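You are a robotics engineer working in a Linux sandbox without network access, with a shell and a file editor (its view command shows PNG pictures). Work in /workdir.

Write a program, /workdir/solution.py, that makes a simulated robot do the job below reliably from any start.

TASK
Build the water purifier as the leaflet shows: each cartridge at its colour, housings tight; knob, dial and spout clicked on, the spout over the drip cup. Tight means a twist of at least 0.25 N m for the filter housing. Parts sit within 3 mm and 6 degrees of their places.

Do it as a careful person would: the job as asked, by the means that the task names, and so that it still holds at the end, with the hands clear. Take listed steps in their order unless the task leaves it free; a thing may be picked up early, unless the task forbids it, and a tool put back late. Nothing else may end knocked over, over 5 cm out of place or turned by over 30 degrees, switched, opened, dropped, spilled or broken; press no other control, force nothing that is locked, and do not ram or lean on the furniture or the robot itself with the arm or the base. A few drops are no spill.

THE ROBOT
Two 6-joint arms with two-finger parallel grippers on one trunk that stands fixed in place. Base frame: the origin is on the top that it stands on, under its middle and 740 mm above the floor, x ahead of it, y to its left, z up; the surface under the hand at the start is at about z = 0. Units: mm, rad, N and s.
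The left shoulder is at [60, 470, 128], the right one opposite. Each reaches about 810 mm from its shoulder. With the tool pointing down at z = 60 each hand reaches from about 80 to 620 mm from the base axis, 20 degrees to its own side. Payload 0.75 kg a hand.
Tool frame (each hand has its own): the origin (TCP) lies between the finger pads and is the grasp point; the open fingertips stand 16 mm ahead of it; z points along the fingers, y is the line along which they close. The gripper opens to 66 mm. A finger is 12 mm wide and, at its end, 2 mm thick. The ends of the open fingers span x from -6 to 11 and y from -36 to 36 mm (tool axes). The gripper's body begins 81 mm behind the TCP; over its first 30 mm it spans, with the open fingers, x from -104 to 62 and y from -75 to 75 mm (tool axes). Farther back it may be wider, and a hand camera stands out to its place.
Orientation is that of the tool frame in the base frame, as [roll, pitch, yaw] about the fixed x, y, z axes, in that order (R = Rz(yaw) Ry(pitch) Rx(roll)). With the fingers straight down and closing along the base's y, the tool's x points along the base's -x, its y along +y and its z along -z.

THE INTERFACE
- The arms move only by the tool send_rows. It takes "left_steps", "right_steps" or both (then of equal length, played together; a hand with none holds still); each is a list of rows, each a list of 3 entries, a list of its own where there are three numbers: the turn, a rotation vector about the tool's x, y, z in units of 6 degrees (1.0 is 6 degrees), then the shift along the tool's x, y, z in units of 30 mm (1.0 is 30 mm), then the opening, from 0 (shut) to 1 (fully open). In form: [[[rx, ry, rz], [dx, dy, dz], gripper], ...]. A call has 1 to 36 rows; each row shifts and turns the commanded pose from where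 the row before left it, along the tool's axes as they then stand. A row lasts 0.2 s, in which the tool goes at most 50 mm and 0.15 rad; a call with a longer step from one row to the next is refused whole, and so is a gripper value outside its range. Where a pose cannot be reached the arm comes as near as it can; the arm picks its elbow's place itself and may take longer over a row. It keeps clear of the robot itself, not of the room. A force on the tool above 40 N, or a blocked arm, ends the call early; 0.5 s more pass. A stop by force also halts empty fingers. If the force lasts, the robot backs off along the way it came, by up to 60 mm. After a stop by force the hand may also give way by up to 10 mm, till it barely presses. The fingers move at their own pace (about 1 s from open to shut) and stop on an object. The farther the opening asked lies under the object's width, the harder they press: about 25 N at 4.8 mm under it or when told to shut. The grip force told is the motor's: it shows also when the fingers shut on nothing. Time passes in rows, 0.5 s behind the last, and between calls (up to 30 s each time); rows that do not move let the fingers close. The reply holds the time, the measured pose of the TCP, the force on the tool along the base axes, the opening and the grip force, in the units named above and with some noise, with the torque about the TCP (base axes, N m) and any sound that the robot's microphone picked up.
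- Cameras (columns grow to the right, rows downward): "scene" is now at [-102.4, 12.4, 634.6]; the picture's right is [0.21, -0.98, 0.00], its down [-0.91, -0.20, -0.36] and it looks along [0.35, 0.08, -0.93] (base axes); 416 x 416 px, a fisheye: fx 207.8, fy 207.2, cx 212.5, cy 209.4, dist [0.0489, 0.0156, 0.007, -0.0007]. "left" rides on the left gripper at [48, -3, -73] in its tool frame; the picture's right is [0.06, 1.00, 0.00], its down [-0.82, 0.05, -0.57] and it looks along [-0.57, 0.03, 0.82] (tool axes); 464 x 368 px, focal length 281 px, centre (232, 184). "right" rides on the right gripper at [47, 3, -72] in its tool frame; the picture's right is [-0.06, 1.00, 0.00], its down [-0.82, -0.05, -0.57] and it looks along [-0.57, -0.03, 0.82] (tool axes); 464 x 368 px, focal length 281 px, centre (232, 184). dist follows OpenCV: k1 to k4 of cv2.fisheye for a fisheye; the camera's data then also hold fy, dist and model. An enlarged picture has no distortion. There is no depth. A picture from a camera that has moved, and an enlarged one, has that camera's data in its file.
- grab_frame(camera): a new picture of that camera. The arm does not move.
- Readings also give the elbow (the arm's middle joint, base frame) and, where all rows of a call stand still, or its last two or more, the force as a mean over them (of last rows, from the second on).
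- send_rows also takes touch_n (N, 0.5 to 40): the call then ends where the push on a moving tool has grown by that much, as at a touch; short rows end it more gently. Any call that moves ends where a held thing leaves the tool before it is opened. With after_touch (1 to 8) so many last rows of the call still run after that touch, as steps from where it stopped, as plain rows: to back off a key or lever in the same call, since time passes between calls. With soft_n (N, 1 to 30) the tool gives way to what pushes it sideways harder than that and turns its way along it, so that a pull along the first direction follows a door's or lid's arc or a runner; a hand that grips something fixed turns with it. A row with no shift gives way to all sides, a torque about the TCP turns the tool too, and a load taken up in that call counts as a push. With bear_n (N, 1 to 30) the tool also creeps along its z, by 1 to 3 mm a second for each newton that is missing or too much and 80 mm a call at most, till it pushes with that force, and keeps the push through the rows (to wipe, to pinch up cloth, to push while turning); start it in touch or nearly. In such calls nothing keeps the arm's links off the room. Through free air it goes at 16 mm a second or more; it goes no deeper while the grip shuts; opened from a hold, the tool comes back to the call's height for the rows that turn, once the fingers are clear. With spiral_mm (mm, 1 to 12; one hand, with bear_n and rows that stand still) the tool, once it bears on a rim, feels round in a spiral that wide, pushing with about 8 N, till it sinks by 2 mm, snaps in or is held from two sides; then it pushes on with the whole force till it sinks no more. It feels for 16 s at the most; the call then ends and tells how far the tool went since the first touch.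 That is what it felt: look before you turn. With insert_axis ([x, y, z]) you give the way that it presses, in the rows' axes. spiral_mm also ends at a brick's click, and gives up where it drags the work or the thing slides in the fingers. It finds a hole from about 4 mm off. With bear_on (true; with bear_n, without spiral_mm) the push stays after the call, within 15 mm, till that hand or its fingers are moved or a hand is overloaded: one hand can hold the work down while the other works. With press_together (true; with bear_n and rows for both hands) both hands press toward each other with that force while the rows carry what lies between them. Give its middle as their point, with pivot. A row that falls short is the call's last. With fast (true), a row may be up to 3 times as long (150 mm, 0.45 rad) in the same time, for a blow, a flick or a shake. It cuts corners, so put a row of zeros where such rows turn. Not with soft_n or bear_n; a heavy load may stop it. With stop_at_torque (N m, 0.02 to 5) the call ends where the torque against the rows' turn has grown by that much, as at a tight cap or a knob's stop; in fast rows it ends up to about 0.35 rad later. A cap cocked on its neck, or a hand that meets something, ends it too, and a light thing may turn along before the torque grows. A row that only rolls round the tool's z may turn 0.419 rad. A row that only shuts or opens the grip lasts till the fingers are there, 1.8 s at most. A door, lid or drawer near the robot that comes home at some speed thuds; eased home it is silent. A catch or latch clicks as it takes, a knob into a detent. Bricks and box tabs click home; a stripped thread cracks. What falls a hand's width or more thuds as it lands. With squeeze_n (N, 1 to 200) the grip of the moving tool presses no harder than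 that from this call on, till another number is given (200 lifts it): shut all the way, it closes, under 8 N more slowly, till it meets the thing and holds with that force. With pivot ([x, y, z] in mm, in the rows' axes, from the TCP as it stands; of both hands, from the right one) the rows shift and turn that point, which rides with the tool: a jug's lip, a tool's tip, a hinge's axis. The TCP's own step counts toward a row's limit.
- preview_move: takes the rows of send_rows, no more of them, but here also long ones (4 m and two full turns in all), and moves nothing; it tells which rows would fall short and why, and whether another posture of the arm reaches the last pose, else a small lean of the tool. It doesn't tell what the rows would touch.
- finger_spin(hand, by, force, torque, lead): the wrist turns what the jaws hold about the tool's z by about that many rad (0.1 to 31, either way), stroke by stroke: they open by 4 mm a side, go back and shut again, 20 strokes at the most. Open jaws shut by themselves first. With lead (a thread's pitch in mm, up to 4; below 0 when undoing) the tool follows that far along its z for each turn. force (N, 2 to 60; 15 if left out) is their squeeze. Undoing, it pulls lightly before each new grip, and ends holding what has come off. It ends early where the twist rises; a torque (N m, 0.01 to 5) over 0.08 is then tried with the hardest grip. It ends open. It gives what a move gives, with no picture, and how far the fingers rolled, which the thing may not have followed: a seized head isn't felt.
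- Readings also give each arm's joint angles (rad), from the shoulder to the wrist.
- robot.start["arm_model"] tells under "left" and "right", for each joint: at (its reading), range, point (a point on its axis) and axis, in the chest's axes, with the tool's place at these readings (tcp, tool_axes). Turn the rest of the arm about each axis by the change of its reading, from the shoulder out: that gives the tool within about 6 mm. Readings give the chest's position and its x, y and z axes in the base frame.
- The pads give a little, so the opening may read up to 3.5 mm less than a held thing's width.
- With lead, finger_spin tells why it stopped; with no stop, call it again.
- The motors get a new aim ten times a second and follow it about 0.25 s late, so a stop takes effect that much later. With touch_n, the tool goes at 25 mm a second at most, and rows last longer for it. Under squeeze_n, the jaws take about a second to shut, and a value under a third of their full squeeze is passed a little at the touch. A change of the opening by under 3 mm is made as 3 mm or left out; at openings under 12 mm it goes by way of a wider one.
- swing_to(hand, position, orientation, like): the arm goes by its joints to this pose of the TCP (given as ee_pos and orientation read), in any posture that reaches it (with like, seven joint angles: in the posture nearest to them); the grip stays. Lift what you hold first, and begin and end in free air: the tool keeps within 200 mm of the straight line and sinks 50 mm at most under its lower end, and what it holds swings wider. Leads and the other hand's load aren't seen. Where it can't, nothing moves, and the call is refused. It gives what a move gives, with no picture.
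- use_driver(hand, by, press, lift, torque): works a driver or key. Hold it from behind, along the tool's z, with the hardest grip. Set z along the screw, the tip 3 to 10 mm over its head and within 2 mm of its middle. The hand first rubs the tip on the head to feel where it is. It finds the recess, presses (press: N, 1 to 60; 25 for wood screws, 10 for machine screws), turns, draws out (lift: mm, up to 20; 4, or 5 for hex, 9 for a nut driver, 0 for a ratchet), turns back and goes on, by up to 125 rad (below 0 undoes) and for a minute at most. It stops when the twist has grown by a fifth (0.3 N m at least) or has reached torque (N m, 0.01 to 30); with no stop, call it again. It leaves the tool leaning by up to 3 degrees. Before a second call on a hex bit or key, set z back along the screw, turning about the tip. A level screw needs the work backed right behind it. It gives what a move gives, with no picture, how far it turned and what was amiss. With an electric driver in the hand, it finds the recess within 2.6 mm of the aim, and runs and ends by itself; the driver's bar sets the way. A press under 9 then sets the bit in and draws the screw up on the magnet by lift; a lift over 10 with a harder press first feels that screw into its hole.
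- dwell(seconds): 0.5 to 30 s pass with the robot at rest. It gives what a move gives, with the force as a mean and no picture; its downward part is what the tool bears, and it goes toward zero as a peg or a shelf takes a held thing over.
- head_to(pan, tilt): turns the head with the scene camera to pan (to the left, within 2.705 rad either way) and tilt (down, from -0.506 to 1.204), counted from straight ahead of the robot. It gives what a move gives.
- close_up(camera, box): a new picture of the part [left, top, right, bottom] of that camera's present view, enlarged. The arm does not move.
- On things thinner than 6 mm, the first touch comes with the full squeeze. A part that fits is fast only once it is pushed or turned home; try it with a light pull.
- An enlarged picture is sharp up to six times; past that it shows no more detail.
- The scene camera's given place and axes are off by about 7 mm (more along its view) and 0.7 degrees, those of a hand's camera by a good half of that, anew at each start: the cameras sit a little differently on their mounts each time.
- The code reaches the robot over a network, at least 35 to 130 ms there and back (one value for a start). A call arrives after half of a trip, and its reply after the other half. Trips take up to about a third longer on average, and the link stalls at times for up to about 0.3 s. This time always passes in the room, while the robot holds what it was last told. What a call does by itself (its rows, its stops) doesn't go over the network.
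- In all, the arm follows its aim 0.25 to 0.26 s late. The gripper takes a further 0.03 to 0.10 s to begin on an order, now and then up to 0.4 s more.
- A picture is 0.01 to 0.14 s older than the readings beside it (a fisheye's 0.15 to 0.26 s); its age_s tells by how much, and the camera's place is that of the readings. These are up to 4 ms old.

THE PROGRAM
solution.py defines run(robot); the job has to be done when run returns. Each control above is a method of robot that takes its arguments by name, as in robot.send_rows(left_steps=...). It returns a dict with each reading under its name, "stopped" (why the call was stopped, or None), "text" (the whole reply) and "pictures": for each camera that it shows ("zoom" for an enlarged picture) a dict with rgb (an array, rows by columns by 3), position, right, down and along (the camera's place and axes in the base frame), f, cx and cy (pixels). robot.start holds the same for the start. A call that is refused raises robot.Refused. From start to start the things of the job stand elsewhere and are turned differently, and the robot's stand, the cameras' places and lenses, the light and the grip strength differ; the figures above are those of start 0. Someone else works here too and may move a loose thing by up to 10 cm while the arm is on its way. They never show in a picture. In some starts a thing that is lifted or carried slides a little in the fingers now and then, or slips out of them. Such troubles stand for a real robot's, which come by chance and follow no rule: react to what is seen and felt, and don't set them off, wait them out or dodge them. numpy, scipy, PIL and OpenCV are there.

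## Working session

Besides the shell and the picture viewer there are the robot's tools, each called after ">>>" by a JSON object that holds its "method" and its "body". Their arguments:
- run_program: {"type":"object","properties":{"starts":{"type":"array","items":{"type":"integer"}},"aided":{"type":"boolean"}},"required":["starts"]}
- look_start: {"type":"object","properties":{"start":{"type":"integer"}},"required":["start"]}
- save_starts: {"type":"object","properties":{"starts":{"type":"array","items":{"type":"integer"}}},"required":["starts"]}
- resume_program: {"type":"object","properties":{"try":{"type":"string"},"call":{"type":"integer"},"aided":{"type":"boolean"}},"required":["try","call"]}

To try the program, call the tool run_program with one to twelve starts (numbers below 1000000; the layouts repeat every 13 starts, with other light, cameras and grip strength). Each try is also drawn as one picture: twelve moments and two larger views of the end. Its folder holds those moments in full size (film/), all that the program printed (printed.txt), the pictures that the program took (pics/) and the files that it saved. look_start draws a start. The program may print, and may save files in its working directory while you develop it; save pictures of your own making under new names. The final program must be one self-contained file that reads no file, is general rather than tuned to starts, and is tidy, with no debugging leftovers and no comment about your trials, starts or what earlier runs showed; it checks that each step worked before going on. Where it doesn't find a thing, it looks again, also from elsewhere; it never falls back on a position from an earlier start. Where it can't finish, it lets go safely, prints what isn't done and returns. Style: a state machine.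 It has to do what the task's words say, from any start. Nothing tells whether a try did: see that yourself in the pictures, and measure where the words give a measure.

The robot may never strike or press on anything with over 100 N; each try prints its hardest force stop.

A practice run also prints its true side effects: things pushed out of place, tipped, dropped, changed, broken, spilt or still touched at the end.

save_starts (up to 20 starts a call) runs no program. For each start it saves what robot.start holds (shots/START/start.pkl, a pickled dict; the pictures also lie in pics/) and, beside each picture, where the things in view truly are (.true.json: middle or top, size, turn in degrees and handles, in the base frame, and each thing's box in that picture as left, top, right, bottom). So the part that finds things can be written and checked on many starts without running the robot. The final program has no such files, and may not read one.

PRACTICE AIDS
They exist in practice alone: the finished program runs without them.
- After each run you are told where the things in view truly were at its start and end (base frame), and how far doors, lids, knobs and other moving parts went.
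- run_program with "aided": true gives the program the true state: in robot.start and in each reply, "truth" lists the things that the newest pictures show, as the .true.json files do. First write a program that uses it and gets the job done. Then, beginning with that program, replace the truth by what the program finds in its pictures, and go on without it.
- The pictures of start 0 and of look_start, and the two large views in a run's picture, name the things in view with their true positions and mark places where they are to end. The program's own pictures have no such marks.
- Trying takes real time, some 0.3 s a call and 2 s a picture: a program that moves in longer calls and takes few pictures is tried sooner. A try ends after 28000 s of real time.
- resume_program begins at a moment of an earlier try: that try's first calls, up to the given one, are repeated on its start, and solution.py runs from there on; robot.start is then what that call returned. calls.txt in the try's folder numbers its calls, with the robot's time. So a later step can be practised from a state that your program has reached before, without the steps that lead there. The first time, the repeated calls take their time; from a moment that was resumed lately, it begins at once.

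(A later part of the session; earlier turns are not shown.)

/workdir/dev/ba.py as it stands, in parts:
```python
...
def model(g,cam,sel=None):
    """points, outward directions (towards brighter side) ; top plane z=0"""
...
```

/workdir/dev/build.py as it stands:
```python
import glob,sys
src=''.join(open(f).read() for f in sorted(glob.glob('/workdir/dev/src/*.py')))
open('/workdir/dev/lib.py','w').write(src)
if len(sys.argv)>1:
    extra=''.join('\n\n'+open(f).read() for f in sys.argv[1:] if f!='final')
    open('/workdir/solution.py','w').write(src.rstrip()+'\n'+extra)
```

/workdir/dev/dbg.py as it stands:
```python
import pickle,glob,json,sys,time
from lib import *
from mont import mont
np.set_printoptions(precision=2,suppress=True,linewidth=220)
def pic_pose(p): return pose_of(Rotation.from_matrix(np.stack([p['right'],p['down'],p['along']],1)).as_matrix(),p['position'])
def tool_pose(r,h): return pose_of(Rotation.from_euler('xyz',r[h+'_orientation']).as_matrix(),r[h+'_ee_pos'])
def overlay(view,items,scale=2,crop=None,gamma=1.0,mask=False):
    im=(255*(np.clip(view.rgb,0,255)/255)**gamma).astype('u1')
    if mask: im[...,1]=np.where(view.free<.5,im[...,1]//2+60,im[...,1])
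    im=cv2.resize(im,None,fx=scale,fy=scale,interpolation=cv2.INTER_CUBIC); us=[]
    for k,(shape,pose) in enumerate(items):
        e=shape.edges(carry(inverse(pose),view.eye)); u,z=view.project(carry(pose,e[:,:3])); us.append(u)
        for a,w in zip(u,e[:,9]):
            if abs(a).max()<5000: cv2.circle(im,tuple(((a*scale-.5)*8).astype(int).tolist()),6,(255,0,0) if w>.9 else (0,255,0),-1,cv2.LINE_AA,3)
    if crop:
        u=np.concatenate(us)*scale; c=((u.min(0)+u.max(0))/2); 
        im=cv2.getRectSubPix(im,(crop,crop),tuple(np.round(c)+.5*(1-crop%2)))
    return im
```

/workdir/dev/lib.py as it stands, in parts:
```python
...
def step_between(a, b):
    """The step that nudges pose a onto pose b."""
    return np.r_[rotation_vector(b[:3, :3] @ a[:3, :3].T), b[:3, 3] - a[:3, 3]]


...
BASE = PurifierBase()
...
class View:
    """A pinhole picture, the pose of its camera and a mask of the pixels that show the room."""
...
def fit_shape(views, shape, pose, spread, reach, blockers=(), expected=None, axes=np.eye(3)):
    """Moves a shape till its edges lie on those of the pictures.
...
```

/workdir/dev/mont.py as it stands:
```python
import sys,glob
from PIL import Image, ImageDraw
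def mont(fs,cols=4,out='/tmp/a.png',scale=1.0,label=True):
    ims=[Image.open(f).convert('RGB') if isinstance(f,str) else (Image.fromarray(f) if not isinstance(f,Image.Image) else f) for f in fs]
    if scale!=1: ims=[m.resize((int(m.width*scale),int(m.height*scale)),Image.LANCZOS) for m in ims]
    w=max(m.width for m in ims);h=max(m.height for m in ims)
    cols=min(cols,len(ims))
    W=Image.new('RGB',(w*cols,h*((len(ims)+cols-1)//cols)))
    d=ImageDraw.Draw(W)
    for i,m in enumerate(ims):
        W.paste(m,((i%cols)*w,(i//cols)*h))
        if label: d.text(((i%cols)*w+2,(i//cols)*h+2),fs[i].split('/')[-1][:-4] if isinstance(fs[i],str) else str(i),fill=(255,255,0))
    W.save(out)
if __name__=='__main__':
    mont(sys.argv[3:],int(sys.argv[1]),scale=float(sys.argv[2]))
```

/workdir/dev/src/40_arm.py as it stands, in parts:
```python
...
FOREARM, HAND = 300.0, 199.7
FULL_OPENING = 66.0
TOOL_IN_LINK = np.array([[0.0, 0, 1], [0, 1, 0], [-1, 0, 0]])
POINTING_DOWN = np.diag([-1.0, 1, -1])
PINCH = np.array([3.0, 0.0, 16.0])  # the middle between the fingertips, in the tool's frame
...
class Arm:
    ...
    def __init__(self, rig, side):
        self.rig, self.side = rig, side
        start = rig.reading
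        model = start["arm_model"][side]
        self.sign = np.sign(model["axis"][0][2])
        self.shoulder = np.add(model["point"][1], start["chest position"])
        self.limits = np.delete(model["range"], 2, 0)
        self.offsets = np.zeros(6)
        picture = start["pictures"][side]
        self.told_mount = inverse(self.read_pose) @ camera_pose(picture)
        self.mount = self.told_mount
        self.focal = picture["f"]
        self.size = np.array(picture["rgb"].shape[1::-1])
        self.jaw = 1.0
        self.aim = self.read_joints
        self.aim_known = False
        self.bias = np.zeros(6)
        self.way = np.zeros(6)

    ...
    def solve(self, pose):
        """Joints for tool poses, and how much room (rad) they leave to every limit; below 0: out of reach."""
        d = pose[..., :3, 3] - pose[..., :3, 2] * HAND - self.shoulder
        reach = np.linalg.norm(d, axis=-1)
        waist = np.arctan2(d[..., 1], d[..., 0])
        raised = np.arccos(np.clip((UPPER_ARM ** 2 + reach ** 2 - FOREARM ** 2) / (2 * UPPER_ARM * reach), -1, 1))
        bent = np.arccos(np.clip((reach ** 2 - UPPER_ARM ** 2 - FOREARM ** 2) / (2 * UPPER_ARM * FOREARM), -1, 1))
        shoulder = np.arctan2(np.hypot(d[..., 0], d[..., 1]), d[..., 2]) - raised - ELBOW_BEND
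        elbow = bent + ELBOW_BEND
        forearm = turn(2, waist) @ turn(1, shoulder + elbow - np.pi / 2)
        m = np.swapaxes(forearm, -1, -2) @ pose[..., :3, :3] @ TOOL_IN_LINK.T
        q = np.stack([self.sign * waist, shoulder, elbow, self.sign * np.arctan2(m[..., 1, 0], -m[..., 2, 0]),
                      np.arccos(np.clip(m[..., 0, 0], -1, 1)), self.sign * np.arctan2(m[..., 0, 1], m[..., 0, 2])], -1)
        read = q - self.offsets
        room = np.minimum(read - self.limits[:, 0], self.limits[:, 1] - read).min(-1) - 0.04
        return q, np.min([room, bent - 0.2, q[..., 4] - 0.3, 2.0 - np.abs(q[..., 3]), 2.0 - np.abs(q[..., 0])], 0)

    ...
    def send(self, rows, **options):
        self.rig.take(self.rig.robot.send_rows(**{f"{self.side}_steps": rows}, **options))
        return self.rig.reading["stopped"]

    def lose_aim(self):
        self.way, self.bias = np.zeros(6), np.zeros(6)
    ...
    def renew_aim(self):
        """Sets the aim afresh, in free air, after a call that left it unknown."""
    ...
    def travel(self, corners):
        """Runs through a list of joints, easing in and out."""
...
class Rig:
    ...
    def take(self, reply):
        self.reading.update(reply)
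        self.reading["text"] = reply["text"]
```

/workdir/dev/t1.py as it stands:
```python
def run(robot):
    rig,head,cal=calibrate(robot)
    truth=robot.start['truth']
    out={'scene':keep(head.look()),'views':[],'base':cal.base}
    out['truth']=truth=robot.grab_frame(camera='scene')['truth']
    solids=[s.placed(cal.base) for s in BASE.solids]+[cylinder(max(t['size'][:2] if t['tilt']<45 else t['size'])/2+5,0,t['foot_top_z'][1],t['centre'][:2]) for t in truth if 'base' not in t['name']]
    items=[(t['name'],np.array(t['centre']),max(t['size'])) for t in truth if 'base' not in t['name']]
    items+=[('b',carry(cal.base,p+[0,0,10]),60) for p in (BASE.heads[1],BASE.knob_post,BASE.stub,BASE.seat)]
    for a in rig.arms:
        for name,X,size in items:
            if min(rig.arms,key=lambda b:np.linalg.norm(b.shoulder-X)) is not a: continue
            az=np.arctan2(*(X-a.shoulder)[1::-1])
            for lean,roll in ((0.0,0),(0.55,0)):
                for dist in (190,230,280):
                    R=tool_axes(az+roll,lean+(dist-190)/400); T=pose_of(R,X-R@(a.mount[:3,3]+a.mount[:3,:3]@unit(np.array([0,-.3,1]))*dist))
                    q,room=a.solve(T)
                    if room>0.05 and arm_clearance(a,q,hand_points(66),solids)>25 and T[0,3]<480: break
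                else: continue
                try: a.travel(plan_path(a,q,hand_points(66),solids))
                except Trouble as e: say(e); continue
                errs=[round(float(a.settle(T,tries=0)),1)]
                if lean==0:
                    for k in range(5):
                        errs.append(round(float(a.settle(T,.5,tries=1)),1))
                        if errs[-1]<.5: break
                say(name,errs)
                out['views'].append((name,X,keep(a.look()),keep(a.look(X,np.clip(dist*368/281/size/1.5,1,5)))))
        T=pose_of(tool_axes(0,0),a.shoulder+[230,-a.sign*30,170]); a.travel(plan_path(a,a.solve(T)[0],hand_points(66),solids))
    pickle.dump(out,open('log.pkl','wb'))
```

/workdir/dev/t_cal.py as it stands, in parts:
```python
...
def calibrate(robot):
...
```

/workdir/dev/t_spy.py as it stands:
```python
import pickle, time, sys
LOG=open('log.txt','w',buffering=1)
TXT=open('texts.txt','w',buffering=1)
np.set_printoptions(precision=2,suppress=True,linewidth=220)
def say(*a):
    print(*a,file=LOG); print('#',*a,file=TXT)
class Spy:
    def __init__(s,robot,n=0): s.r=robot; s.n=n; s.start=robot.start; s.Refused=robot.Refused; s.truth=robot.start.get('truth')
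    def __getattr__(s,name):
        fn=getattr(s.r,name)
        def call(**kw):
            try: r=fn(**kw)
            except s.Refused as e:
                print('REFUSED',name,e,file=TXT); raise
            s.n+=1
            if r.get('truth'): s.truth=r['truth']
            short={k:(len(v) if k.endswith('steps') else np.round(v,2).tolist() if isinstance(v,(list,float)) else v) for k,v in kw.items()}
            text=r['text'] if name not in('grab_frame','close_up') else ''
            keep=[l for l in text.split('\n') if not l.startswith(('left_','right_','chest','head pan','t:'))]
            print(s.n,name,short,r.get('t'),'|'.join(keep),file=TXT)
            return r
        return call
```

```bash
cd /workdir/runs/011_start8; cut -c1-260 log.txt
```

```text
20 3.141592653589793 0 right hand would fall short: row 13, 14, 15, 16, 17, 18, 19, 20, 21, 22, 23, 24, 25, 26, 27, 28, 29, 30, 31, 32, 33, 34, 35, 36 (row 13: the arm would meet the robot's body; short by 6.0 mm and 0.0 rad; no clear posture reaches the last 
20 3.141592653589793 -40 right hand would fall short: row 15, 16, 17, 18, 19, 20, 21, 22, 23, 24, 25, 26, 27, 28, 29, 30, 31, 32, 33, 34, 35, 36 (row 15: the arm would meet the robot's body; short by 8.0 mm and 0.0 rad; no clear posture reaches the last pose f
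20 3.141592653589793 -80 right hand would fall short: row 16, 17, 18, 19, 20, 21, 22, 23, 24, 25, 26, 27, 28, 29, 30, 31, 32, 33, 34, 35, 36 (row 16: the arm would meet the robot's body; short by 5.0 mm and 0.0 rad; no clear posture reaches the last pose from 
20 3.141592653589793 -120 right hand would fall short: row 18, 19, 20, 21, 22, 23, 24, 25, 26, 27, 28, 29, 30, 31, 32, 33, 34, 35, 36 (row 18: the arm would meet the robot's body; short by 8.0 mm and 0.0 rad; no clear posture reaches the last pose from here)
20 1.5707963267948966 0 right hand would fall short: row 13, 14, 15, 16, 17, 18, 19, 20, 21, 22, 23, 24, 25, 26, 27, 28, 29, 30, 31, 32, 33, 34, 35, 36 (row 13: the arm would meet the robot's body; short by 6.0 mm and 0.0 rad; no clear posture reaches the last
20 x 60 right hand would fall short: row 2, 3, 4, 5, 6, 7, 8, 9, 10, 11, 12, 13, 14, 15, 16, 17, 18, 19, 20, 21, 22, 23, 24, 25, 26, 27, 28, 29, 30, 31, 32, 33, 34, 35, 36 (row 2: the arm would meet the robot's body; short by 47.0 mm and 0.0 rad; no clear post
20 x 20 right hand would fall short: row 2, 3, 4, 5, 6, 7, 8, 9, 10, 11, 12, 13, 14, 15, 16, 17, 18, 19, 20, 21, 22, 23, 24, 25, 26, 27, 28, 29, 30, 31, 32, 33, 34, 35, 36 (row 2: the arm would meet the robot's body; short by 88.0 mm and 0.0 rad; no clear post
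20 x -20 right hand would fall short: row 2, 3, 4, 5, 6, 7, 8, 9, 10, 11, 12, 13, 14, 15, 16, 17, 18, 19, 20, 21, 22, 23, 24, 25, 26, 27, 28, 29, 30, 31, 32, 33, 34, 35, 36 (row 2: the arm would meet the robot's body; short by 126.0 mm and 0.0 rad; no clear po
20 x -60 right hand would fall short: row 2, 3, 4, 5, 6, 7, 8, 9, 10, 11, 12, 13, 14, 15, 16, 17, 18, 19, 20, 21, 22, 23, 24, 25, 26, 27, 28, 29, 30, 31, 32, 33, 34, 35, 36 (row 2: the arm would meet the robot's body; short by 167.0 mm and 0.0 rad; no clear po
20 x -100 right hand would fall short: row 2, 3, 4, 5, 6, 7, 8, 9, 10, 11, 12, 13, 14, 15, 16, 17, 18, 19, 20, 21, 22, 23, 24, 25, 26, 27, 28, 29, 30, 31, 32, 33, 34, 35, 36 (row 2: the arm would meet the robot's body; short by 207.0 mm and 0.0 rad; no clear p
120 3.141592653589793 0 right hand would fall short: row 13, 14, 15, 16, 17, 18, 19, 20, 21, 22, 23, 24, 25, 26, 27, 28, 29, 30, 31, 32, 33, 34, 35, 36 (row 13: the arm would meet the robot's body; short by 6.0 mm and 0.0 rad; no clear posture reaches the last
120 3.141592653589793 -40 right hand would fall short: row 15, 16, 17, 18, 19, 20, 21, 22, 23, 24, 25, 26, 27, 28, 29, 30, 31, 32, 33, 34, 35, 36 (row 15: the arm would meet the robot's body; short by 8.0 mm and 0.0 rad; no clear posture reaches the last pose 
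120 3.141592653589793 -80 right hand would fall short: row 16, 17, 18, 19, 20, 21, 22, 23, 24, 25, 26, 27, 28, 29, 30, 31, 32, 33, 34, 35, 36 (row 16: the arm would meet the robot's body; short by 5.0 mm and 0.0 rad; no clear posture reaches the last pose from
120 3.141592653589793 -120 right hand would fall short: row 18, 19, 20, 21, 22, 23, 24, 25, 26, 27, 28, 29, 30, 31, 32, 33, 34, 35, 36 (row 18: the arm would meet the robot's body; short by 8.0 mm and 0.0 rad; no clear posture reaches the last pose from here)
120 1.5707963267948966 0 right hand would fall short: row 13, 14, 15, 16, 17, 18, 19, 20, 21, 22, 23, 24, 25, 26, 27, 28, 29, 30, 31, 32, 33, 34, 35, 36 (row 13: the arm would meet the robot's body; short by 6.0 mm and 0.0 rad; no clear posture reaches the las
120 x 60 right hand would fall short: row 2, 3, 4, 5, 6, 7, 8, 9, 10, 11, 12, 13, 14, 15, 16, 17, 18, 19, 20, 21, 22, 23, 24, 25, 26, 27, 28, 29, 30, 31, 32, 33, 34, 35, 36 (row 2: the arm would meet the robot's body; short by 47.0 mm and 0.0 rad; no clear pos
120 x 20 right hand would fall short: row 2, 3, 4, 5, 6, 7, 8, 9, 10, 11, 12, 13, 14, 15, 16, 17, 18, 19, 20, 21, 22, 23, 24, 25, 26, 27, 28, 29, 30, 31, 32, 33, 34, 35, 36 (row 2: the arm would meet the robot's body; short by 88.0 mm and 0.0 rad; no clear pos
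120 x -20 right hand would fall short: row 2, 3, 4, 5, 6, 7, 8, 9, 10, 11, 12, 13, 14, 15, 16, 17, 18, 19, 20, 21, 22, 23, 24, 25, 26, 27, 28, 29, 30, 31, 32, 33, 34, 35, 36 (row 2: the arm would meet the robot's body; short by 126.0 mm and 0.0 rad; no clear p
120 x -60 right hand would fall short: row 2, 3, 4, 5, 6, 7, 8, 9, 10, 11, 12, 13, 14, 15, 16, 17, 18, 19, 20, 21, 22, 23, 24, 25, 26, 27, 28, 29, 30, 31, 32, 33, 34, 35, 36 (row 2: the arm would meet the robot's body; short by 167.0 mm and 0.0 rad; no clear p
120 x -100 right hand would fall short: row 2, 3, 4, 5, 6, 7, 8, 9, 10, 11, 12, 13, 14, 15, 16, 17, 18, 19, 20, 21, 22, 23, 24, 25, 26, 27, 28, 29, 30, 31, 32, 33, 34, 35, 36 (row 2: the arm would meet the robot's body; short by 207.0 mm and 0.0 rad; no clear 
250 3.141592653589793 0 right hand would fall short: row 13, 14, 15, 16, 17, 18, 19, 20, 21, 22, 23, 24, 25, 26, 27, 28, 29, 30, 31, 32, 33, 34, 35, 36 (row 13: the arm would meet the robot's body; short by 6.0 mm and 0.0 rad; no clear posture reaches the last
250 3.141592653589793 -40 right hand would fall short: row 15, 16, 17, 18, 19, 20, 21, 22, 23, 24, 25, 26, 27, 28, 29, 30, 31, 32, 33, 34, 35, 36 (row 15: the arm would meet the robot's body; short by 8.0 mm and 0.0 rad; no clear posture reaches the last pose 
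250 3.141592653589793 -80 right hand would fall short: row 16, 17, 18, 19, 20, 21, 22, 23, 24, 25, 26, 27, 28, 29, 30, 31, 32, 33, 34, 35, 36 (row 16: the arm would meet the robot's body; short by 5.0 mm and 0.0 rad; no clear posture reaches the last pose from
250 3.141592653589793 -120 right hand would fall short: row 18, 19, 20, 21, 22, 23, 24, 25, 26, 27, 28, 29, 30, 31, 32, 33, 34, 35, 36 (row 18: the arm would meet the robot's body; short by 8.0 mm and 0.0 rad; no clear posture reaches the last pose from here)
250 1.5707963267948966 0 right hand would fall short: row 13, 14, 15, 16, 17, 18, 19, 20, 21, 22, 23, 24, 25, 26, 27, 28, 29, 30, 31, 32, 33, 34, 35, 36 (row 13: the arm would meet the robot's body; short by 6.0 mm and 0.0 rad; no clear posture reaches the las
250 x 60 right hand would fall short: row 2, 3, 4, 5, 6, 7, 8, 9, 10, 11, 12, 13, 14, 15, 16, 17, 18, 19, 20, 21, 22, 23, 24, 25, 26, 27, 28, 29, 30, 31, 32, 33, 34, 35, 36 (row 2: the arm would meet the robot's body; short by 47.0 mm and 0.0 rad; no clear pos
250 x 20 right hand would fall short: row 2, 3, 4, 5, 6, 7, 8, 9, 10, 11, 12, 13, 14, 15, 16, 17, 18, 19, 20, 21, 22, 23, 24, 25, 26, 27, 28, 29, 30, 31, 32, 33, 34, 35, 36 (row 2: the arm would meet the robot's body; short by 88.0 mm and 0.0 rad; no clear pos
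250 x -20 right hand would fall short: row 2, 3, 4, 5, 6, 7, 8, 9, 10, 11, 12, 13, 14, 15, 16, 17, 18, 19, 20, 21, 22, 23, 24, 25, 26, 27, 28, 29, 30, 31, 32, 33, 34, 35, 36 (row 2: the arm would meet the robot's body; short by 126.0 mm and 0.0 rad; no clear p
250 x -60 right hand would fall short: row 2, 3, 4, 5, 6, 7, 8, 9, 10, 11, 12, 13, 14, 15, 16, 17, 18, 19, 20, 21, 22, 23, 24, 25, 26, 27, 28, 29, 30, 31, 32, 33, 34, 35, 36 (row 2: the arm would meet the robot's body; short by 167.0 mm and 0.0 rad; no clear p
250 x -100 right hand would fall short: row 2, 3, 4, 5, 6, 7, 8, 9, 10, 11, 12, 13, 14, 15, 16, 17, 18, 19, 20, 21, 22, 23, 24, 25, 26, 27, 28, 29, 30, 31, 32, 33, 34, 35, 36 (row 2: the arm would meet the robot's body; short by 207.0 mm and 0.0 rad; no clear 
```

```bash
cd /workdir/dev; python3 - <<'EOF'
import re
p='src/40_arm.py'; s=open(p).read()
s=s.replace("""        self.limits = np.delete(model["range"], 2, 0)
""","""        self.limits = np.delete(model["range"], 2, 0)
        self.limits[0] = np.clip(self.limits[0], -2.0, WAIST_LIMIT)
""")
s=s.replace("FULL_OPENING = 66.0\n","FULL_OPENING = 66.0\nWAIST_LIMIT = 1.34  # farther inward the shoulder meets the trunk\n")
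s=s.replace("q[..., 4] - 0.3, 2.0 - np.abs(q[..., 3]), 2.0 - np.abs(q[..., 0])], 0)","q[..., 4] - 0.3, 2.0 - np.abs(q[..., 3])], 0)")
s=s.replace("""        return self.rig.reading["stopped"]

""","""        reply = self.rig.reading
        return reply["stopped"] or ("out of reach" if "out of reach" in reply["text"] else None)

""")
s=s.replace("""        self.reading.update(reply)
        self.reading["text"] = reply["text"]
""","""        self.reading.update(reply)
""")
open(p,'w').write(s)
s=open('t1.py').read()
s=s.replace("    rig,head,cal=calibrate(robot)","    robot=Spy(robot); rig,head,cal=calibrate(robot)")
s=s.replace("try: a.travel(","try: a.renew_aim(); a.travel(")
open('t1.py','w').write(s)
EOF
python3 build.py t_spy.py t_cal.py t1.py
```

```text
(no output)
```

>>> {"method": "run_program", "body": {"starts": [8,0,3], "aided": true}}

```text
start 8: the program ran to its end; ended at 206 s after 208 calls; force stops 0; side effects: none; picture: runs/012_start8/film.png
truly, at the start (base frame, mm): purifier base middle [265.0, 42.0, 28.0], turned -179.0 degrees; sealing ring middle [303.0, 270.0, 17.0], turned -61.0 degrees; sediment cartridge middle [181.0, -259.0, 48.0], turned -74.0 degrees; sealing ring middle [259.0, 348.0, 17.0], turned -61.0 degrees; carbon cartridge middle [310.0, -446.0, 48.0], turned 37.0 degrees; sealing ring middle [215.0, 427.0, 17.0], turned -61.0 degrees; membrane cartridge middle [257.0, -288.0, 48.0], turned -115.0 degrees; spout collar middle [217.0, 168.0, 5.0], turned -49.0 degrees; drip cup middle [215.0, -374.0, 11.0], turned 154.0 degrees; drip grille middle [396.0, 353.0, 5.0], turned -85.0 degrees; filter housing middle [383.0, -158.0, 29.0], turned -57.0 degrees; filter housing middle [429.0, -303.0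, 29.0], turned 160.0 degrees; filter housing middle [444.0, -401.0, 57.0], turned -96.0 degrees; swan-neck spout middle [251.0, -159.0, 73.0], turned -117.0 degrees; flow knob middle [281.0, -84.0, 10.0], turned 46.0 degrees; month dial middle [127.0, -136.0, 7.0], turned 40.0 degrees
truly, at the end (base frame, mm): purifier base middle [265.0, 42.0, 28.0], turned -179.0 degrees; sealing ring middle [303.0, 270.0, 17.0], turned -61.0 degrees; sediment cartridge middle [181.0, -259.0, 48.0], turned -74.0 degrees; sealing ring middle [259.0, 348.0, 17.0], turned -61.0 degrees; carbon cartridge middle [310.0, -446.0, 48.0], turned 37.0 degrees; sealing ring middle [215.0, 427.0, 17.0], turned -61.0 degrees; membrane cartridge middle [257.0, -288.0, 48.0], turned -115.0 degrees; spout collar middle [217.0, 168.0, 5.0], turned -49.0 degrees; drip cup middle [215.0, -374.0, 11.0], turned 154.0 degrees; drip grille middle [396.0, 353.0, 5.0], turned -85.0 degrees; filter housing middle [383.0, -158.0, 29.0], turned -57.0 degrees; filter housing middle [429.0, -303.0, 29.0], turned 160.0 degrees; filter housing middle [444.0, -401.0, 57.0], turned -96.0 degrees; swan-neck spout middle [251.0, -159.0, 73.0], turned -117.0 degrees; flow knob middle [281.0, -84.0, 10.0], turned 46.0 degrees; month dial middle [127.0, -136.0, 7.0], turned 40.0 degrees

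start 0: the program ran to its end; ended at 204 s after 211 calls; force stops 0; side effects: none; picture: runs/012_start0/film.png
truly, at the start (base frame, mm): purifier base middle [273.0, 33.0, 28.0], turned 156.0 degrees; sealing ring middle [377.0, 315.0, 17.0], turned -79.0 degrees; sediment cartridge middle [318.0, -372.0, 48.0], turned -26.0 degrees; sealing ring middle [360.0, 403.0, 17.0], turned -79.0 degrees; carbon cartridge middle [261.0, -470.0, 48.0], turned -103.0 degrees; sealing ring middle [343.0, 492.0, 17.0], turned -79.0 degrees; membrane cartridge middle [395.0, -259.0, 48.0], turned 60.0 degrees; spout collar middle [248.0, 264.0, 5.0], turned -68.0 degrees; drip cup middle [196.0, -228.0, 11.0], turned 112.0 degrees; drip grille middle [494.0, 448.0, 5.0], turned -50.0 degrees; filter housing middle [464.0, -160.0, 29.0], turned -14.0 degrees; filter housing middle [493.0, -298.0, 57.0], turned -85.0 degrees; filter housing middle [445.0, -403.0, 29.0], turned -160.0 degrees; swan-neck spout middle [313.0, -147.0, 73.0], turned -104.0 degrees; flow knob middle [80.0, -260.0, 10.0], turned 38.0 degrees; month dial middle [193.0, -303.0, 7.0], turned 97.0 degrees
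truly, at the end (base frame, mm): purifier base middle [273.0, 33.0, 28.0], turned 156.0 degrees; sealing ring middle [377.0, 315.0, 17.0], turned -79.0 degrees; sediment cartridge middle [318.0, -372.0, 48.0], turned -26.0 degrees; sealing ring middle [360.0, 403.0, 17.0], turned -79.0 degrees; carbon cartridge middle [261.0, -470.0, 48.0], turned -103.0 degrees; sealing ring middle [343.0, 492.0, 17.0], turned -79.0 degrees; membrane cartridge middle [395.0, -259.0, 48.0], turned 60.0 degrees; spout collar middle [248.0, 264.0, 5.0], turned -68.0 degrees; drip cup middle [196.0, -228.0, 11.0], turned 112.0 degrees; drip grille middle [494.0, 448.0, 5.0], turned -50.0 degrees; filter housing middle [464.0, -160.0, 29.0], turned -14.0 degrees; filter housing middle [493.0, -298.0, 57.0], turned -85.0 degrees; filter housing middle [445.0, -403.0, 29.0], turned -160.0 degrees; swan-neck spout middle [313.0, -147.0, 73.0], turned -104.0 degrees; flow knob middle [80.0, -260.0, 10.0], turned 38.0 degrees; month dial middle [193.0, -303.0, 7.0], turned 97.0 degrees

start 3: the program ran to its end; ended at 241 s after 232 calls; force stops 0; side effects: none; picture: runs/012_start3/film.png
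truly, at the start (base frame, mm): purifier base middle [274.0, 54.0, 28.0], turned 13.0 degrees; sealing ring middle [379.0, 265.0, 17.0], turned -90.0 degrees; sediment cartridge middle [352.0, -361.0, 48.0], turned 20.0 degrees; sealing ring middle [379.0, 355.0, 17.0], turned -90.0 degrees; carbon cartridge middle [291.0, -442.0, 48.0], turned -13.0 degrees; sealing ring middle [379.0, 445.0, 17.0], turned -90.0 degrees; membrane cartridge middle [299.0, -238.0, 48.0], turned -74.0 degrees; spout collar middle [483.0, 302.0, 5.0], turned -143.0 degrees; drip cup middle [582.0, -276.0, 11.0], turned 93.0 degrees; drip grille middle [171.0, 277.0, 5.0], turned -36.0 degrees; filter housing middle [476.0, -173.0, 29.0], turned -42.0 degrees; filter housing middle [423.0, -277.0, 57.0], turned -80.0 degrees; filter housing middle [454.0, -461.0, 29.0], turned -131.0 degrees; swan-neck spout middle [329.0, -147.0, 73.0], turned -103.0 degrees; flow knob middle [502.0, 19.0, 10.0], turned -160.0 degrees; month dial middle [127.0, -276.0, 7.0], turned 83.0 degrees
truly, at the end (base frame, mm): purifier base middle [274.0, 54.0, 28.0], turned 13.0 degrees; sealing ring middle [379.0, 265.0, 17.0], turned -90.0 degrees; sediment cartridge middle [352.0, -361.0, 48.0], turned 20.0 degrees; sealing ring middle [379.0, 355.0, 17.0], turned -90.0 degrees; carbon cartridge middle [291.0, -442.0, 48.0], turned -13.0 degrees; sealing ring middle [379.0, 445.0, 17.0], turned -90.0 degrees; membrane cartridge middle [299.0, -238.0, 48.0], turned -74.0 degrees; spout collar middle [483.0, 302.0, 5.0], turned -143.0 degrees; drip cup middle [582.0, -276.0, 11.0], turned 93.0 degrees; drip grille middle [171.0, 277.0, 5.0], turned -36.0 degrees; filter housing middle [476.0, -173.0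, 29.0], turned -42.0 degrees; filter housing middle [423.0, -277.0, 57.0], turned -80.0 degrees; filter housing middle [454.0, -461.0, 29.0], turned -131.0 degrees; swan-neck spout middle [329.0, -147.0, 73.0], turned -103.0 degrees; flow knob middle [502.0, 19.0, 10.0], turned -160.0 degrees; month dial middle [127.0, -276.0, 7.0], turned 83.0 degrees
```

```bash
cd /workdir/runs; for k in 8 0 3; do grep -v "True" 012_start$k/log.txt | cut -c1-150 | tr '\n' ';'; echo; grep True 012_start$k/log.txt | tail -1; grep -c "out of reach" 012_start$k/texts.txt; done; python3 - <<'EOF'
import pickle
d=pickle.load(open('012_start8/log.pkl','rb'))
for t in d['truth']: print(t)
print([(i,v[0]) for i,v in enumerate(d['views'])])
EOF
```

```text
base [264.93  39.77  -9.38] -179.60656470992228 0.8235728574654455 1.0 16.07040286064148;skip -0.55 -2.6;skip 0.1 -1.3;skip -0.55 2.6;miss [0.29 0.89 0.77 1.34 2.48 0.85 2.07 5.06 2.25 2.06 1.75 4.09 2.99 3.24] [ 0.79 -0.16 -0.9  -0.56  0.2   0.83];sealing ring [1.4, 1.5, 0.7, 0.5, 0.5, 0.5];sealing ring [0.7];sealing ring [2.2, 1.3, 1.3, 1.2, 0.8, 1.1];sealing ring [0.8];sealing ring [2.2, 1.3, 0.9, 1.3, 1.4, 1.4];spout collar [1.2, 0.4];spout collar [1.5];drip grille [2.5, 1.1, 1.0, 0.6, 0.5, 1.5];drip grille [0.6];b [1.4, 2.1, 1.5, 1.3, 2.4, 0.2];b [2.5];b [1.4, 1.0, 1.4, 2.0, 1.6, 0.6];b [1.3];sediment cartridge [1.3, 1.4, 1.3, 1.4, 1.2, 1.7];sediment cartridge [1.0];carbon cartridge [1.9, 2.2, 0.7, 0.2];carbon cartridge [0.9];membrane cartridge [3.0, 0.5, 0.5, 0.5, 0.5, 0.5];membrane cartridge [1.7];drip cup [1.6, 1.8, 1.4, 1.5, 0.9, 1.4];the right arm was stopped: out of reach;filter housing [4.7, 3.8, 1.5, 0.6, 1.1, 1.5];filter housing [2.4];filter housing [0.8, 1.5, 1.5, 0.6, 1.3, 1.0];filter housing [1.2];filter housing [1.1, 1.0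, 0.8, 1.7, 0.4];filter housing [1.3];swan-neck spout [1.0, 1.2, 2.3, 0.9, 0.8, 1.0];swan-neck spout [0.8];flow knob [0.9, 1.0, 0.8, 1.2, 0.6, 0.7];
right True 0.15 [-1.34  0.54  0.04  0.5   3.32  0.  ] [ 0.68  0.62 -0.01  0.09 -3.79  1.64] [262.71  43.64] 179.76885743192358 83 68.5
2
base [280.41  33.44  -2.03] 156.11829690127752 0.8187593608089201 1.0 16.948460817337036;skip -0.55 -2.6;skip 0.1 -1.3;skip -0.55 2.6;skip 0.45 0;miss [1.7  0.52 1.38 1.95 2.6  1.48 2.77 1.66 2.02 1.95 1.47 3.98 2.58] [ 1.76  0.26  0.77 -0.84 -1.65  0.21];sealing ring [1.8, 1.9, 2.1, 1.0, 0.7, 0.5];sealing ring [0.5];sealing ring [1.0, 1.1, 0.9, 1.7, 0.8, 0.7];sealing ring [0.8];sealing ring [1.3, 0.8, 1.0, 1.2, 1.0, 1.9];sealing ring [1.9];spout collar [2.2, 1.3, 1.5, 1.1, 0.6, 0.8];spout collar [2.4];drip grille [3.3, 1.2, 0.8, 1.2, 1.0, 1.0];drip grille [0.9];b [0.8, 1.6, 0.5, 0.5, 0.5, 0.5];b [1.3];sediment cartridge [1.4, 0.8, 0.7, 1.8, 1.1, 1.3];sediment cartridge [2.4];carbon cartridge [1.1, 1.4, 0.8, 1.0, 1.0, 1.0];carbon cartridge [0.5];membrane cartridge [3.6, 1.7, 1.2, 2.2, 1.3, 1.0];membrane cartridge [0.6];drip cup [1.6, 0.5, 1.2, 1.9, 3.0, 0.8];drip cup [0.4];filter housing [1.8, 1.7, 0.2];filter housing [2.0, 1.6, 2.0, 1.8, 1.0, 1.3];filter housing [1.3];filter housing [1.5, 1.3, 0.7, 1.3, 0.8, 0.9];swan-neck spout [3.2, 2.4, 0.6, 1.9, 1.6, 0.3];swan-neck spout [2.0];month dial [2.0, 1.3, 1.3, 0.9, 0.6, 0.7];month dial [1.0];b [3.0, 4.1, 3.3, 0.9, 1.0, 1.2];
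right True 0.15 [ 2.59  0.49  0.2  -4.99 -3.08 -8.19] [  0.67   0.11   0.37   3.6    1.11 -11.64] [271.99  39.16] 156.69172508346156 76 64.9
0
base [283.13  55.4  -10.84] 12.703437965411764 0.8053451082743713 1.0 18.41936421394348;skip 0.1 1.3;skip -0.55 -2.6;skip 0.1 -1.3;skip -0.55 2.6;miss [1.   1.3  0.61 2.34 2.97 4.28 2.22 4.22 1.8  1.42 1.96 1.27 0.74] [-1.06  0.17 -0.52 -0.88  0.66  1.19];sealing ring [2.2, 0.7, 2.0, 1.1, 0.6, 1.9];sealing ring [0.8];sealing ring [1.9, 1.2, 1.0, 0.7, 1.0, 2.0];sealing ring [1.9];sealing ring [0.9, 1.6, 1.1, 1.3, 0.8, 0.9];sealing ring [1.0];spout collar [3.4, 1.5, 0.4];spout collar [2.5];drip grille [2.6, 0.8, 1.1, 1.0, 0.5, 0.5];drip grille [2.5];flow knob [3.0, 2.2, 1.6, 0.6, 1.4, 1.2];flow knob [2.0];b [1.2, 1.6, 1.9, 2.3, 0.6, 1.3];b [1.3];b [1.7, 0.9, 1.7, 1.6, 2.0, 1.8];b [1.8];b [2.3, 0.5, 0.5, 0.5, 0.5, 0.5];b [0.6];b [0.8, 1.3, 1.6, 2.4, 1.9, 1.3];b [1.1];sediment cartridge [2.8, 0.4];sediment cartridge [1.3];carbon cartridge [1.3, 1.2, 1.0, 1.1, 1.1, 1.1];carbon cartridge [1.9];membrane cartridge [2.2, 0.7, 1.4, 1.4, 1.0, 0.7];membrane cartridge [0.9];filter housing [2.3, 2.7, 0.9, 1.8, 1.6, 1.5];filter housing [1.1, 1.1, 1.7, 1.0, 0.7, 0.4];filter housing [1.4];filter housing [2.9, 1.4, 0.9, 2.0, 1.3, 1.4];filter housing [1.3];swan-neck spout [2.2, 1.1, 0.9, 0.9, 0.3];swan-neck spout [1.1];month dial [2.6, 0.8, 0.9, 1.0, 1.9, 2.6];month dial [0.8];
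right True 0.15 [-2.13 -0.29 -0.18  2.26  3.57  1.11] [-0.99  0.48  0.11 -6.67  2.09 -0.16] [275.71  49.17] 12.333180794893487 77 65.8
0
{'name': 'purifier base', 'centre': [265.0, 42.0, 28.0], 'size': [324.0, 150.0, 56.0], 'yaw': -179.0, 'tilt': 0, 'foot_top_z': [0.0, 56.0]}
{'name': 'sealing ring', 'centre': [303.0, 270.0, 17.0], 'size': [59.0, 59.0, 5.0], 'yaw': -61.0, 'tilt': 0, 'foot_top_z': [14.0, 19.0]}
{'name': 'sediment cartridge', 'centre': [181.0, -259.0, 48.0], 'size': [40.0, 40.0, 95.0], 'yaw': -74.0, 'tilt': 0, 'foot_top_z': [0.0, 95.0]}
{'name': 'sealing ring', 'centre': [259.0, 348.0, 17.0], 'size': [59.0, 59.0, 5.0], 'yaw': -61.0, 'tilt': 0, 'foot_top_z': [14.0, 19.0]}
{'name': 'carbon cartridge', 'centre': [310.0, -446.0, 48.0], 'size': [40.0, 40.0, 95.0], 'yaw': 37.0, 'tilt': 0, 'foot_top_z': [0.0, 95.0]}
{'name': 'sealing ring', 'centre': [215.0, 427.0, 17.0], 'size': [59.0, 59.0, 5.0], 'yaw': -61.0, 'tilt': 0, 'foot_top_z': [14.0, 19.0]}
{'name': 'membrane cartridge', 'centre': [257.0, -288.0, 48.0], 'size': [40.0, 40.0, 95.0], 'yaw': -115.0, 'tilt': 0, 'foot_top_z': [0.0, 95.0]}
{'name': 'spout collar', 'centre': [217.0, 168.0, 5.0], 'size': [36.0, 36.0, 10.0], 'yaw': -49.0, 'tilt': 0, 'foot_top_z': [0.0, 10.0]}
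{'name': 'drip cup', 'centre': [215.0, -374.0, 11.0], 'size': [54.0, 54.0, 22.0], 'yaw': 154.0, 'tilt': 0, 'foot_top_z': [0.0, 22.0]}
{'name': 'drip grille', 'centre': [396.0, 353.0, 5.0], 'size': [47.0, 47.0, 9.0], 'yaw': -85.0, 'tilt': 0, 'foot_top_z': [0.0, 9.0]}
{'name': 'filter housing', 'centre': [383.0, -158.0, 29.0], 'size': [59.0, 59.0, 113.0], 'yaw': -57.0, 'tilt': 91, 'foot_top_z': [-2.0, 59.0]}
{'name': 'filter housing', 'centre': [429.0, -303.0, 29.0], 'size': [59.0, 59.0, 113.0], 'yaw': 160.0, 'tilt': 91, 'foot_top_z': [-2.0, 59.0]}
{'name': 'filter housing', 'centre': [444.0, -401.0, 57.0], 'size': [59.0, 59.0, 113.0], 'yaw': -96.0, 'tilt': 0, 'foot_top_z': [0.0, 113.0]}
{'name': 'swan-neck spout', 'centre': [251.0, -159.0, 73.0], 'size': [22.0, 84.0, 125.0], 'yaw': -117.0, 'tilt': 4, 'foot_top_z': [8.0, 138.0]}
{'name': 'flow knob', 'centre': [281.0, -84.0, 10.0], 'size': [30.0, 29.0, 20.0], 'yaw': 46.0, 'tilt': 0, 'foot_top_z': [0.0, 20.0]}
{'name': 'month dial', 'centre': [127.0, -136.0, 7.0], 'size': [40.0, 40.0, 14.0], 'yaw': 40.0, 'tilt': 0, 'foot_top_z': [0.0, 14.0]}
[(0, 'sealing ring'), (1, 'sealing ring'), (2, 'sealing ring'), (3, 'sealing ring'), (4, 'sealing ring'), (5, 'spout collar'), (6, 'spout collar'), (7, 'drip grille'), (8, 'drip grille'), (9, 'b'), (10, 'b'), (11, 'b'), (12, 'b'), (13, 'sediment cartridge'), (14, 'sediment cartridge'), (15, 'carbon cartridge'), (16, 'carbon cartridge'), (17, 'membrane cartridge'), (18, 'membrane cartridge'), (19, 'drip cup'), (20, 'filter housing'), (21, 'filter housing'), (22, 'filter housing'), (23, 'filter housing'), (24, 'filter housing'), (25, 'filter housing'), (26, 'swan-neck spout'), (27, 'swan-neck spout'), (28, 'flow knob')]
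```

```bash
cd /workdir/runs; grep "out of reach" 012_start8/texts.txt | cut -c1-300; cd ../dev; cat > v1.py <<'EOF'
from dbg import *
def load(k,run='012'):
    d=pickle.load(open(f'/workdir/runs/{run}_start{k}/log.pkl','rb'))
    mk=lambda v: View(v['rgb'],v['f'],v['c'],v['pose'],v['free'].astype('f4'))
    d['scene']=mk(d['scene']); d['views']=[(n,X,mk(a),mk(b)) for n,X,a,b in d['views']]
    return d
if __name__=='__main__':
    d=load(3)
    print([(i,v[0]) for i,v in enumerate(d['views'])])
    mont([d['views'][i][3].rgb.astype('u1') for i in range(len(d['views'])) if d['views'][i][0] in ('b','swan-neck spout','flow knob')],4,scale=0.75)
EOF
python3 v1.py
```

```text
155 send_rows {'right_steps': 7} 159.1 right hand out of reach, approached as far as the arm can: row 7 (row 7: the arm would meet the robot's body; short by 3.0 mm and 0.035 rad)|right joints allow a turn about the tool's z of: [0.175, 0.0]
# the right arm was stopped: out of reach
[(0, 'sealing ring'), (1, 'sealing ring'), (2, 'sealing ring'), (3, 'sealing ring'), (4, 'sealing ring'), (5, 'sealing ring'), (6, 'spout collar'), (7, 'spout collar'), (8, 'drip grille'), (9, 'drip grille'), (10, 'flow knob'), (11, 'flow knob'), (12, 'b'), (13, 'b'), (14, 'b'), (15, 'b'), (16, 'b'), (17, 'b'), (18, 'b'), (19, 'b'), (20, 'sediment cartridge'), (21, 'sediment cartridge'), (22, 'carbon cartridge'), (23, 'carbon cartridge'), (24, 'membrane cartridge'), (25, 'membrane cartridge'), (26, 'filter housing'), (27, 'filter housing'), (28, 'filter housing'), (29, 'filter housing'), (30, 'filter housing'), (31, 'swan-neck spout'), (32, 'swan-neck spout'), (33, 'month dial'), (34, 'month dial')]
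```

View /tmp/a.png

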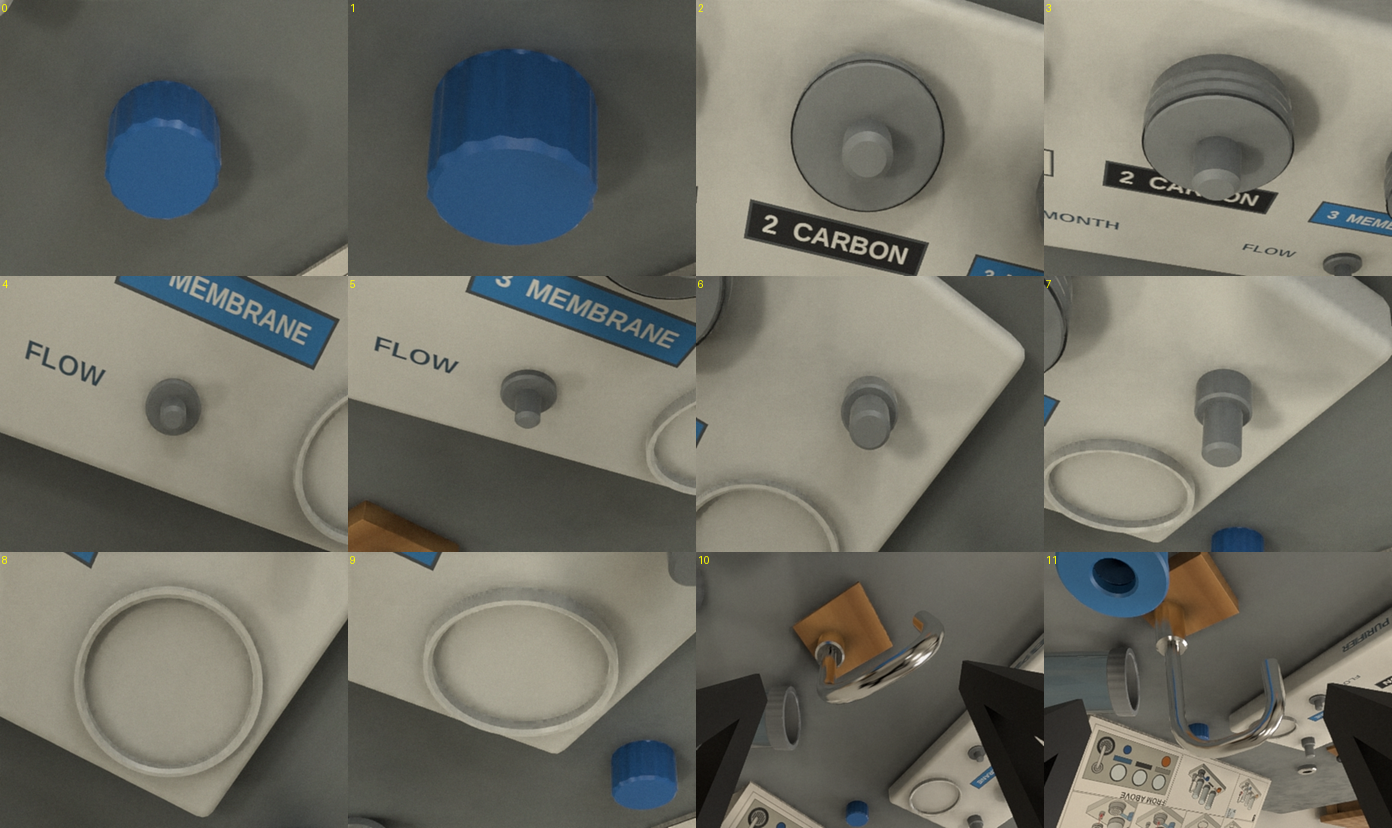

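```bash
cd /workdir/dev; cat > v2.py <<'EOF'
from v1 import *
d=load(3); ims=[]
for n,X,w,z in d['views']:
    if n!='b': continue
    f=fit_shape([w],BASE,d['base'],[.05]*3+[8]*3,5)
    f2=fit_shape([w,z],BASE,f.pose,[.05]*3+[8]*3,1.5)
    print(step_between(d['base'],f2.pose)*[100,100,100,1,1,1],f2.found)
    ims.append(overlay(z,[(BASE,f2.pose)],1))
mont(ims,4,scale=.85)
EOF
python3 v2.py
```

```text
[ 2.08 -0.02  0.03 -0.93  0.95 -0.05] 0.802767114791795
[ 1.16 -0.41  0.41 -0.11  2.19  1.1 ] 0.7872221514008292
[-3.23  3.12 -0.44 -0.43 -1.74 -0.36] 0.6734689471414298
[ 1.25 -0.68  0.5   0.85  1.79  0.88] 0.6829871079969536
[ 1.17 -0.38 -0.3  -0.32  0.67 -0.32] 0.5606087831077115
[ 0.54 -0.7   0.47  0.46  1.88  1.01] 0.5639095898998755
[ 2.36 -2.8   0.31  2.05  0.35 -2.67] 0.5898732862997335
[-4.65  0.83  0.23  0.88 -0.18 -0.64] 0.45458968875941885
```

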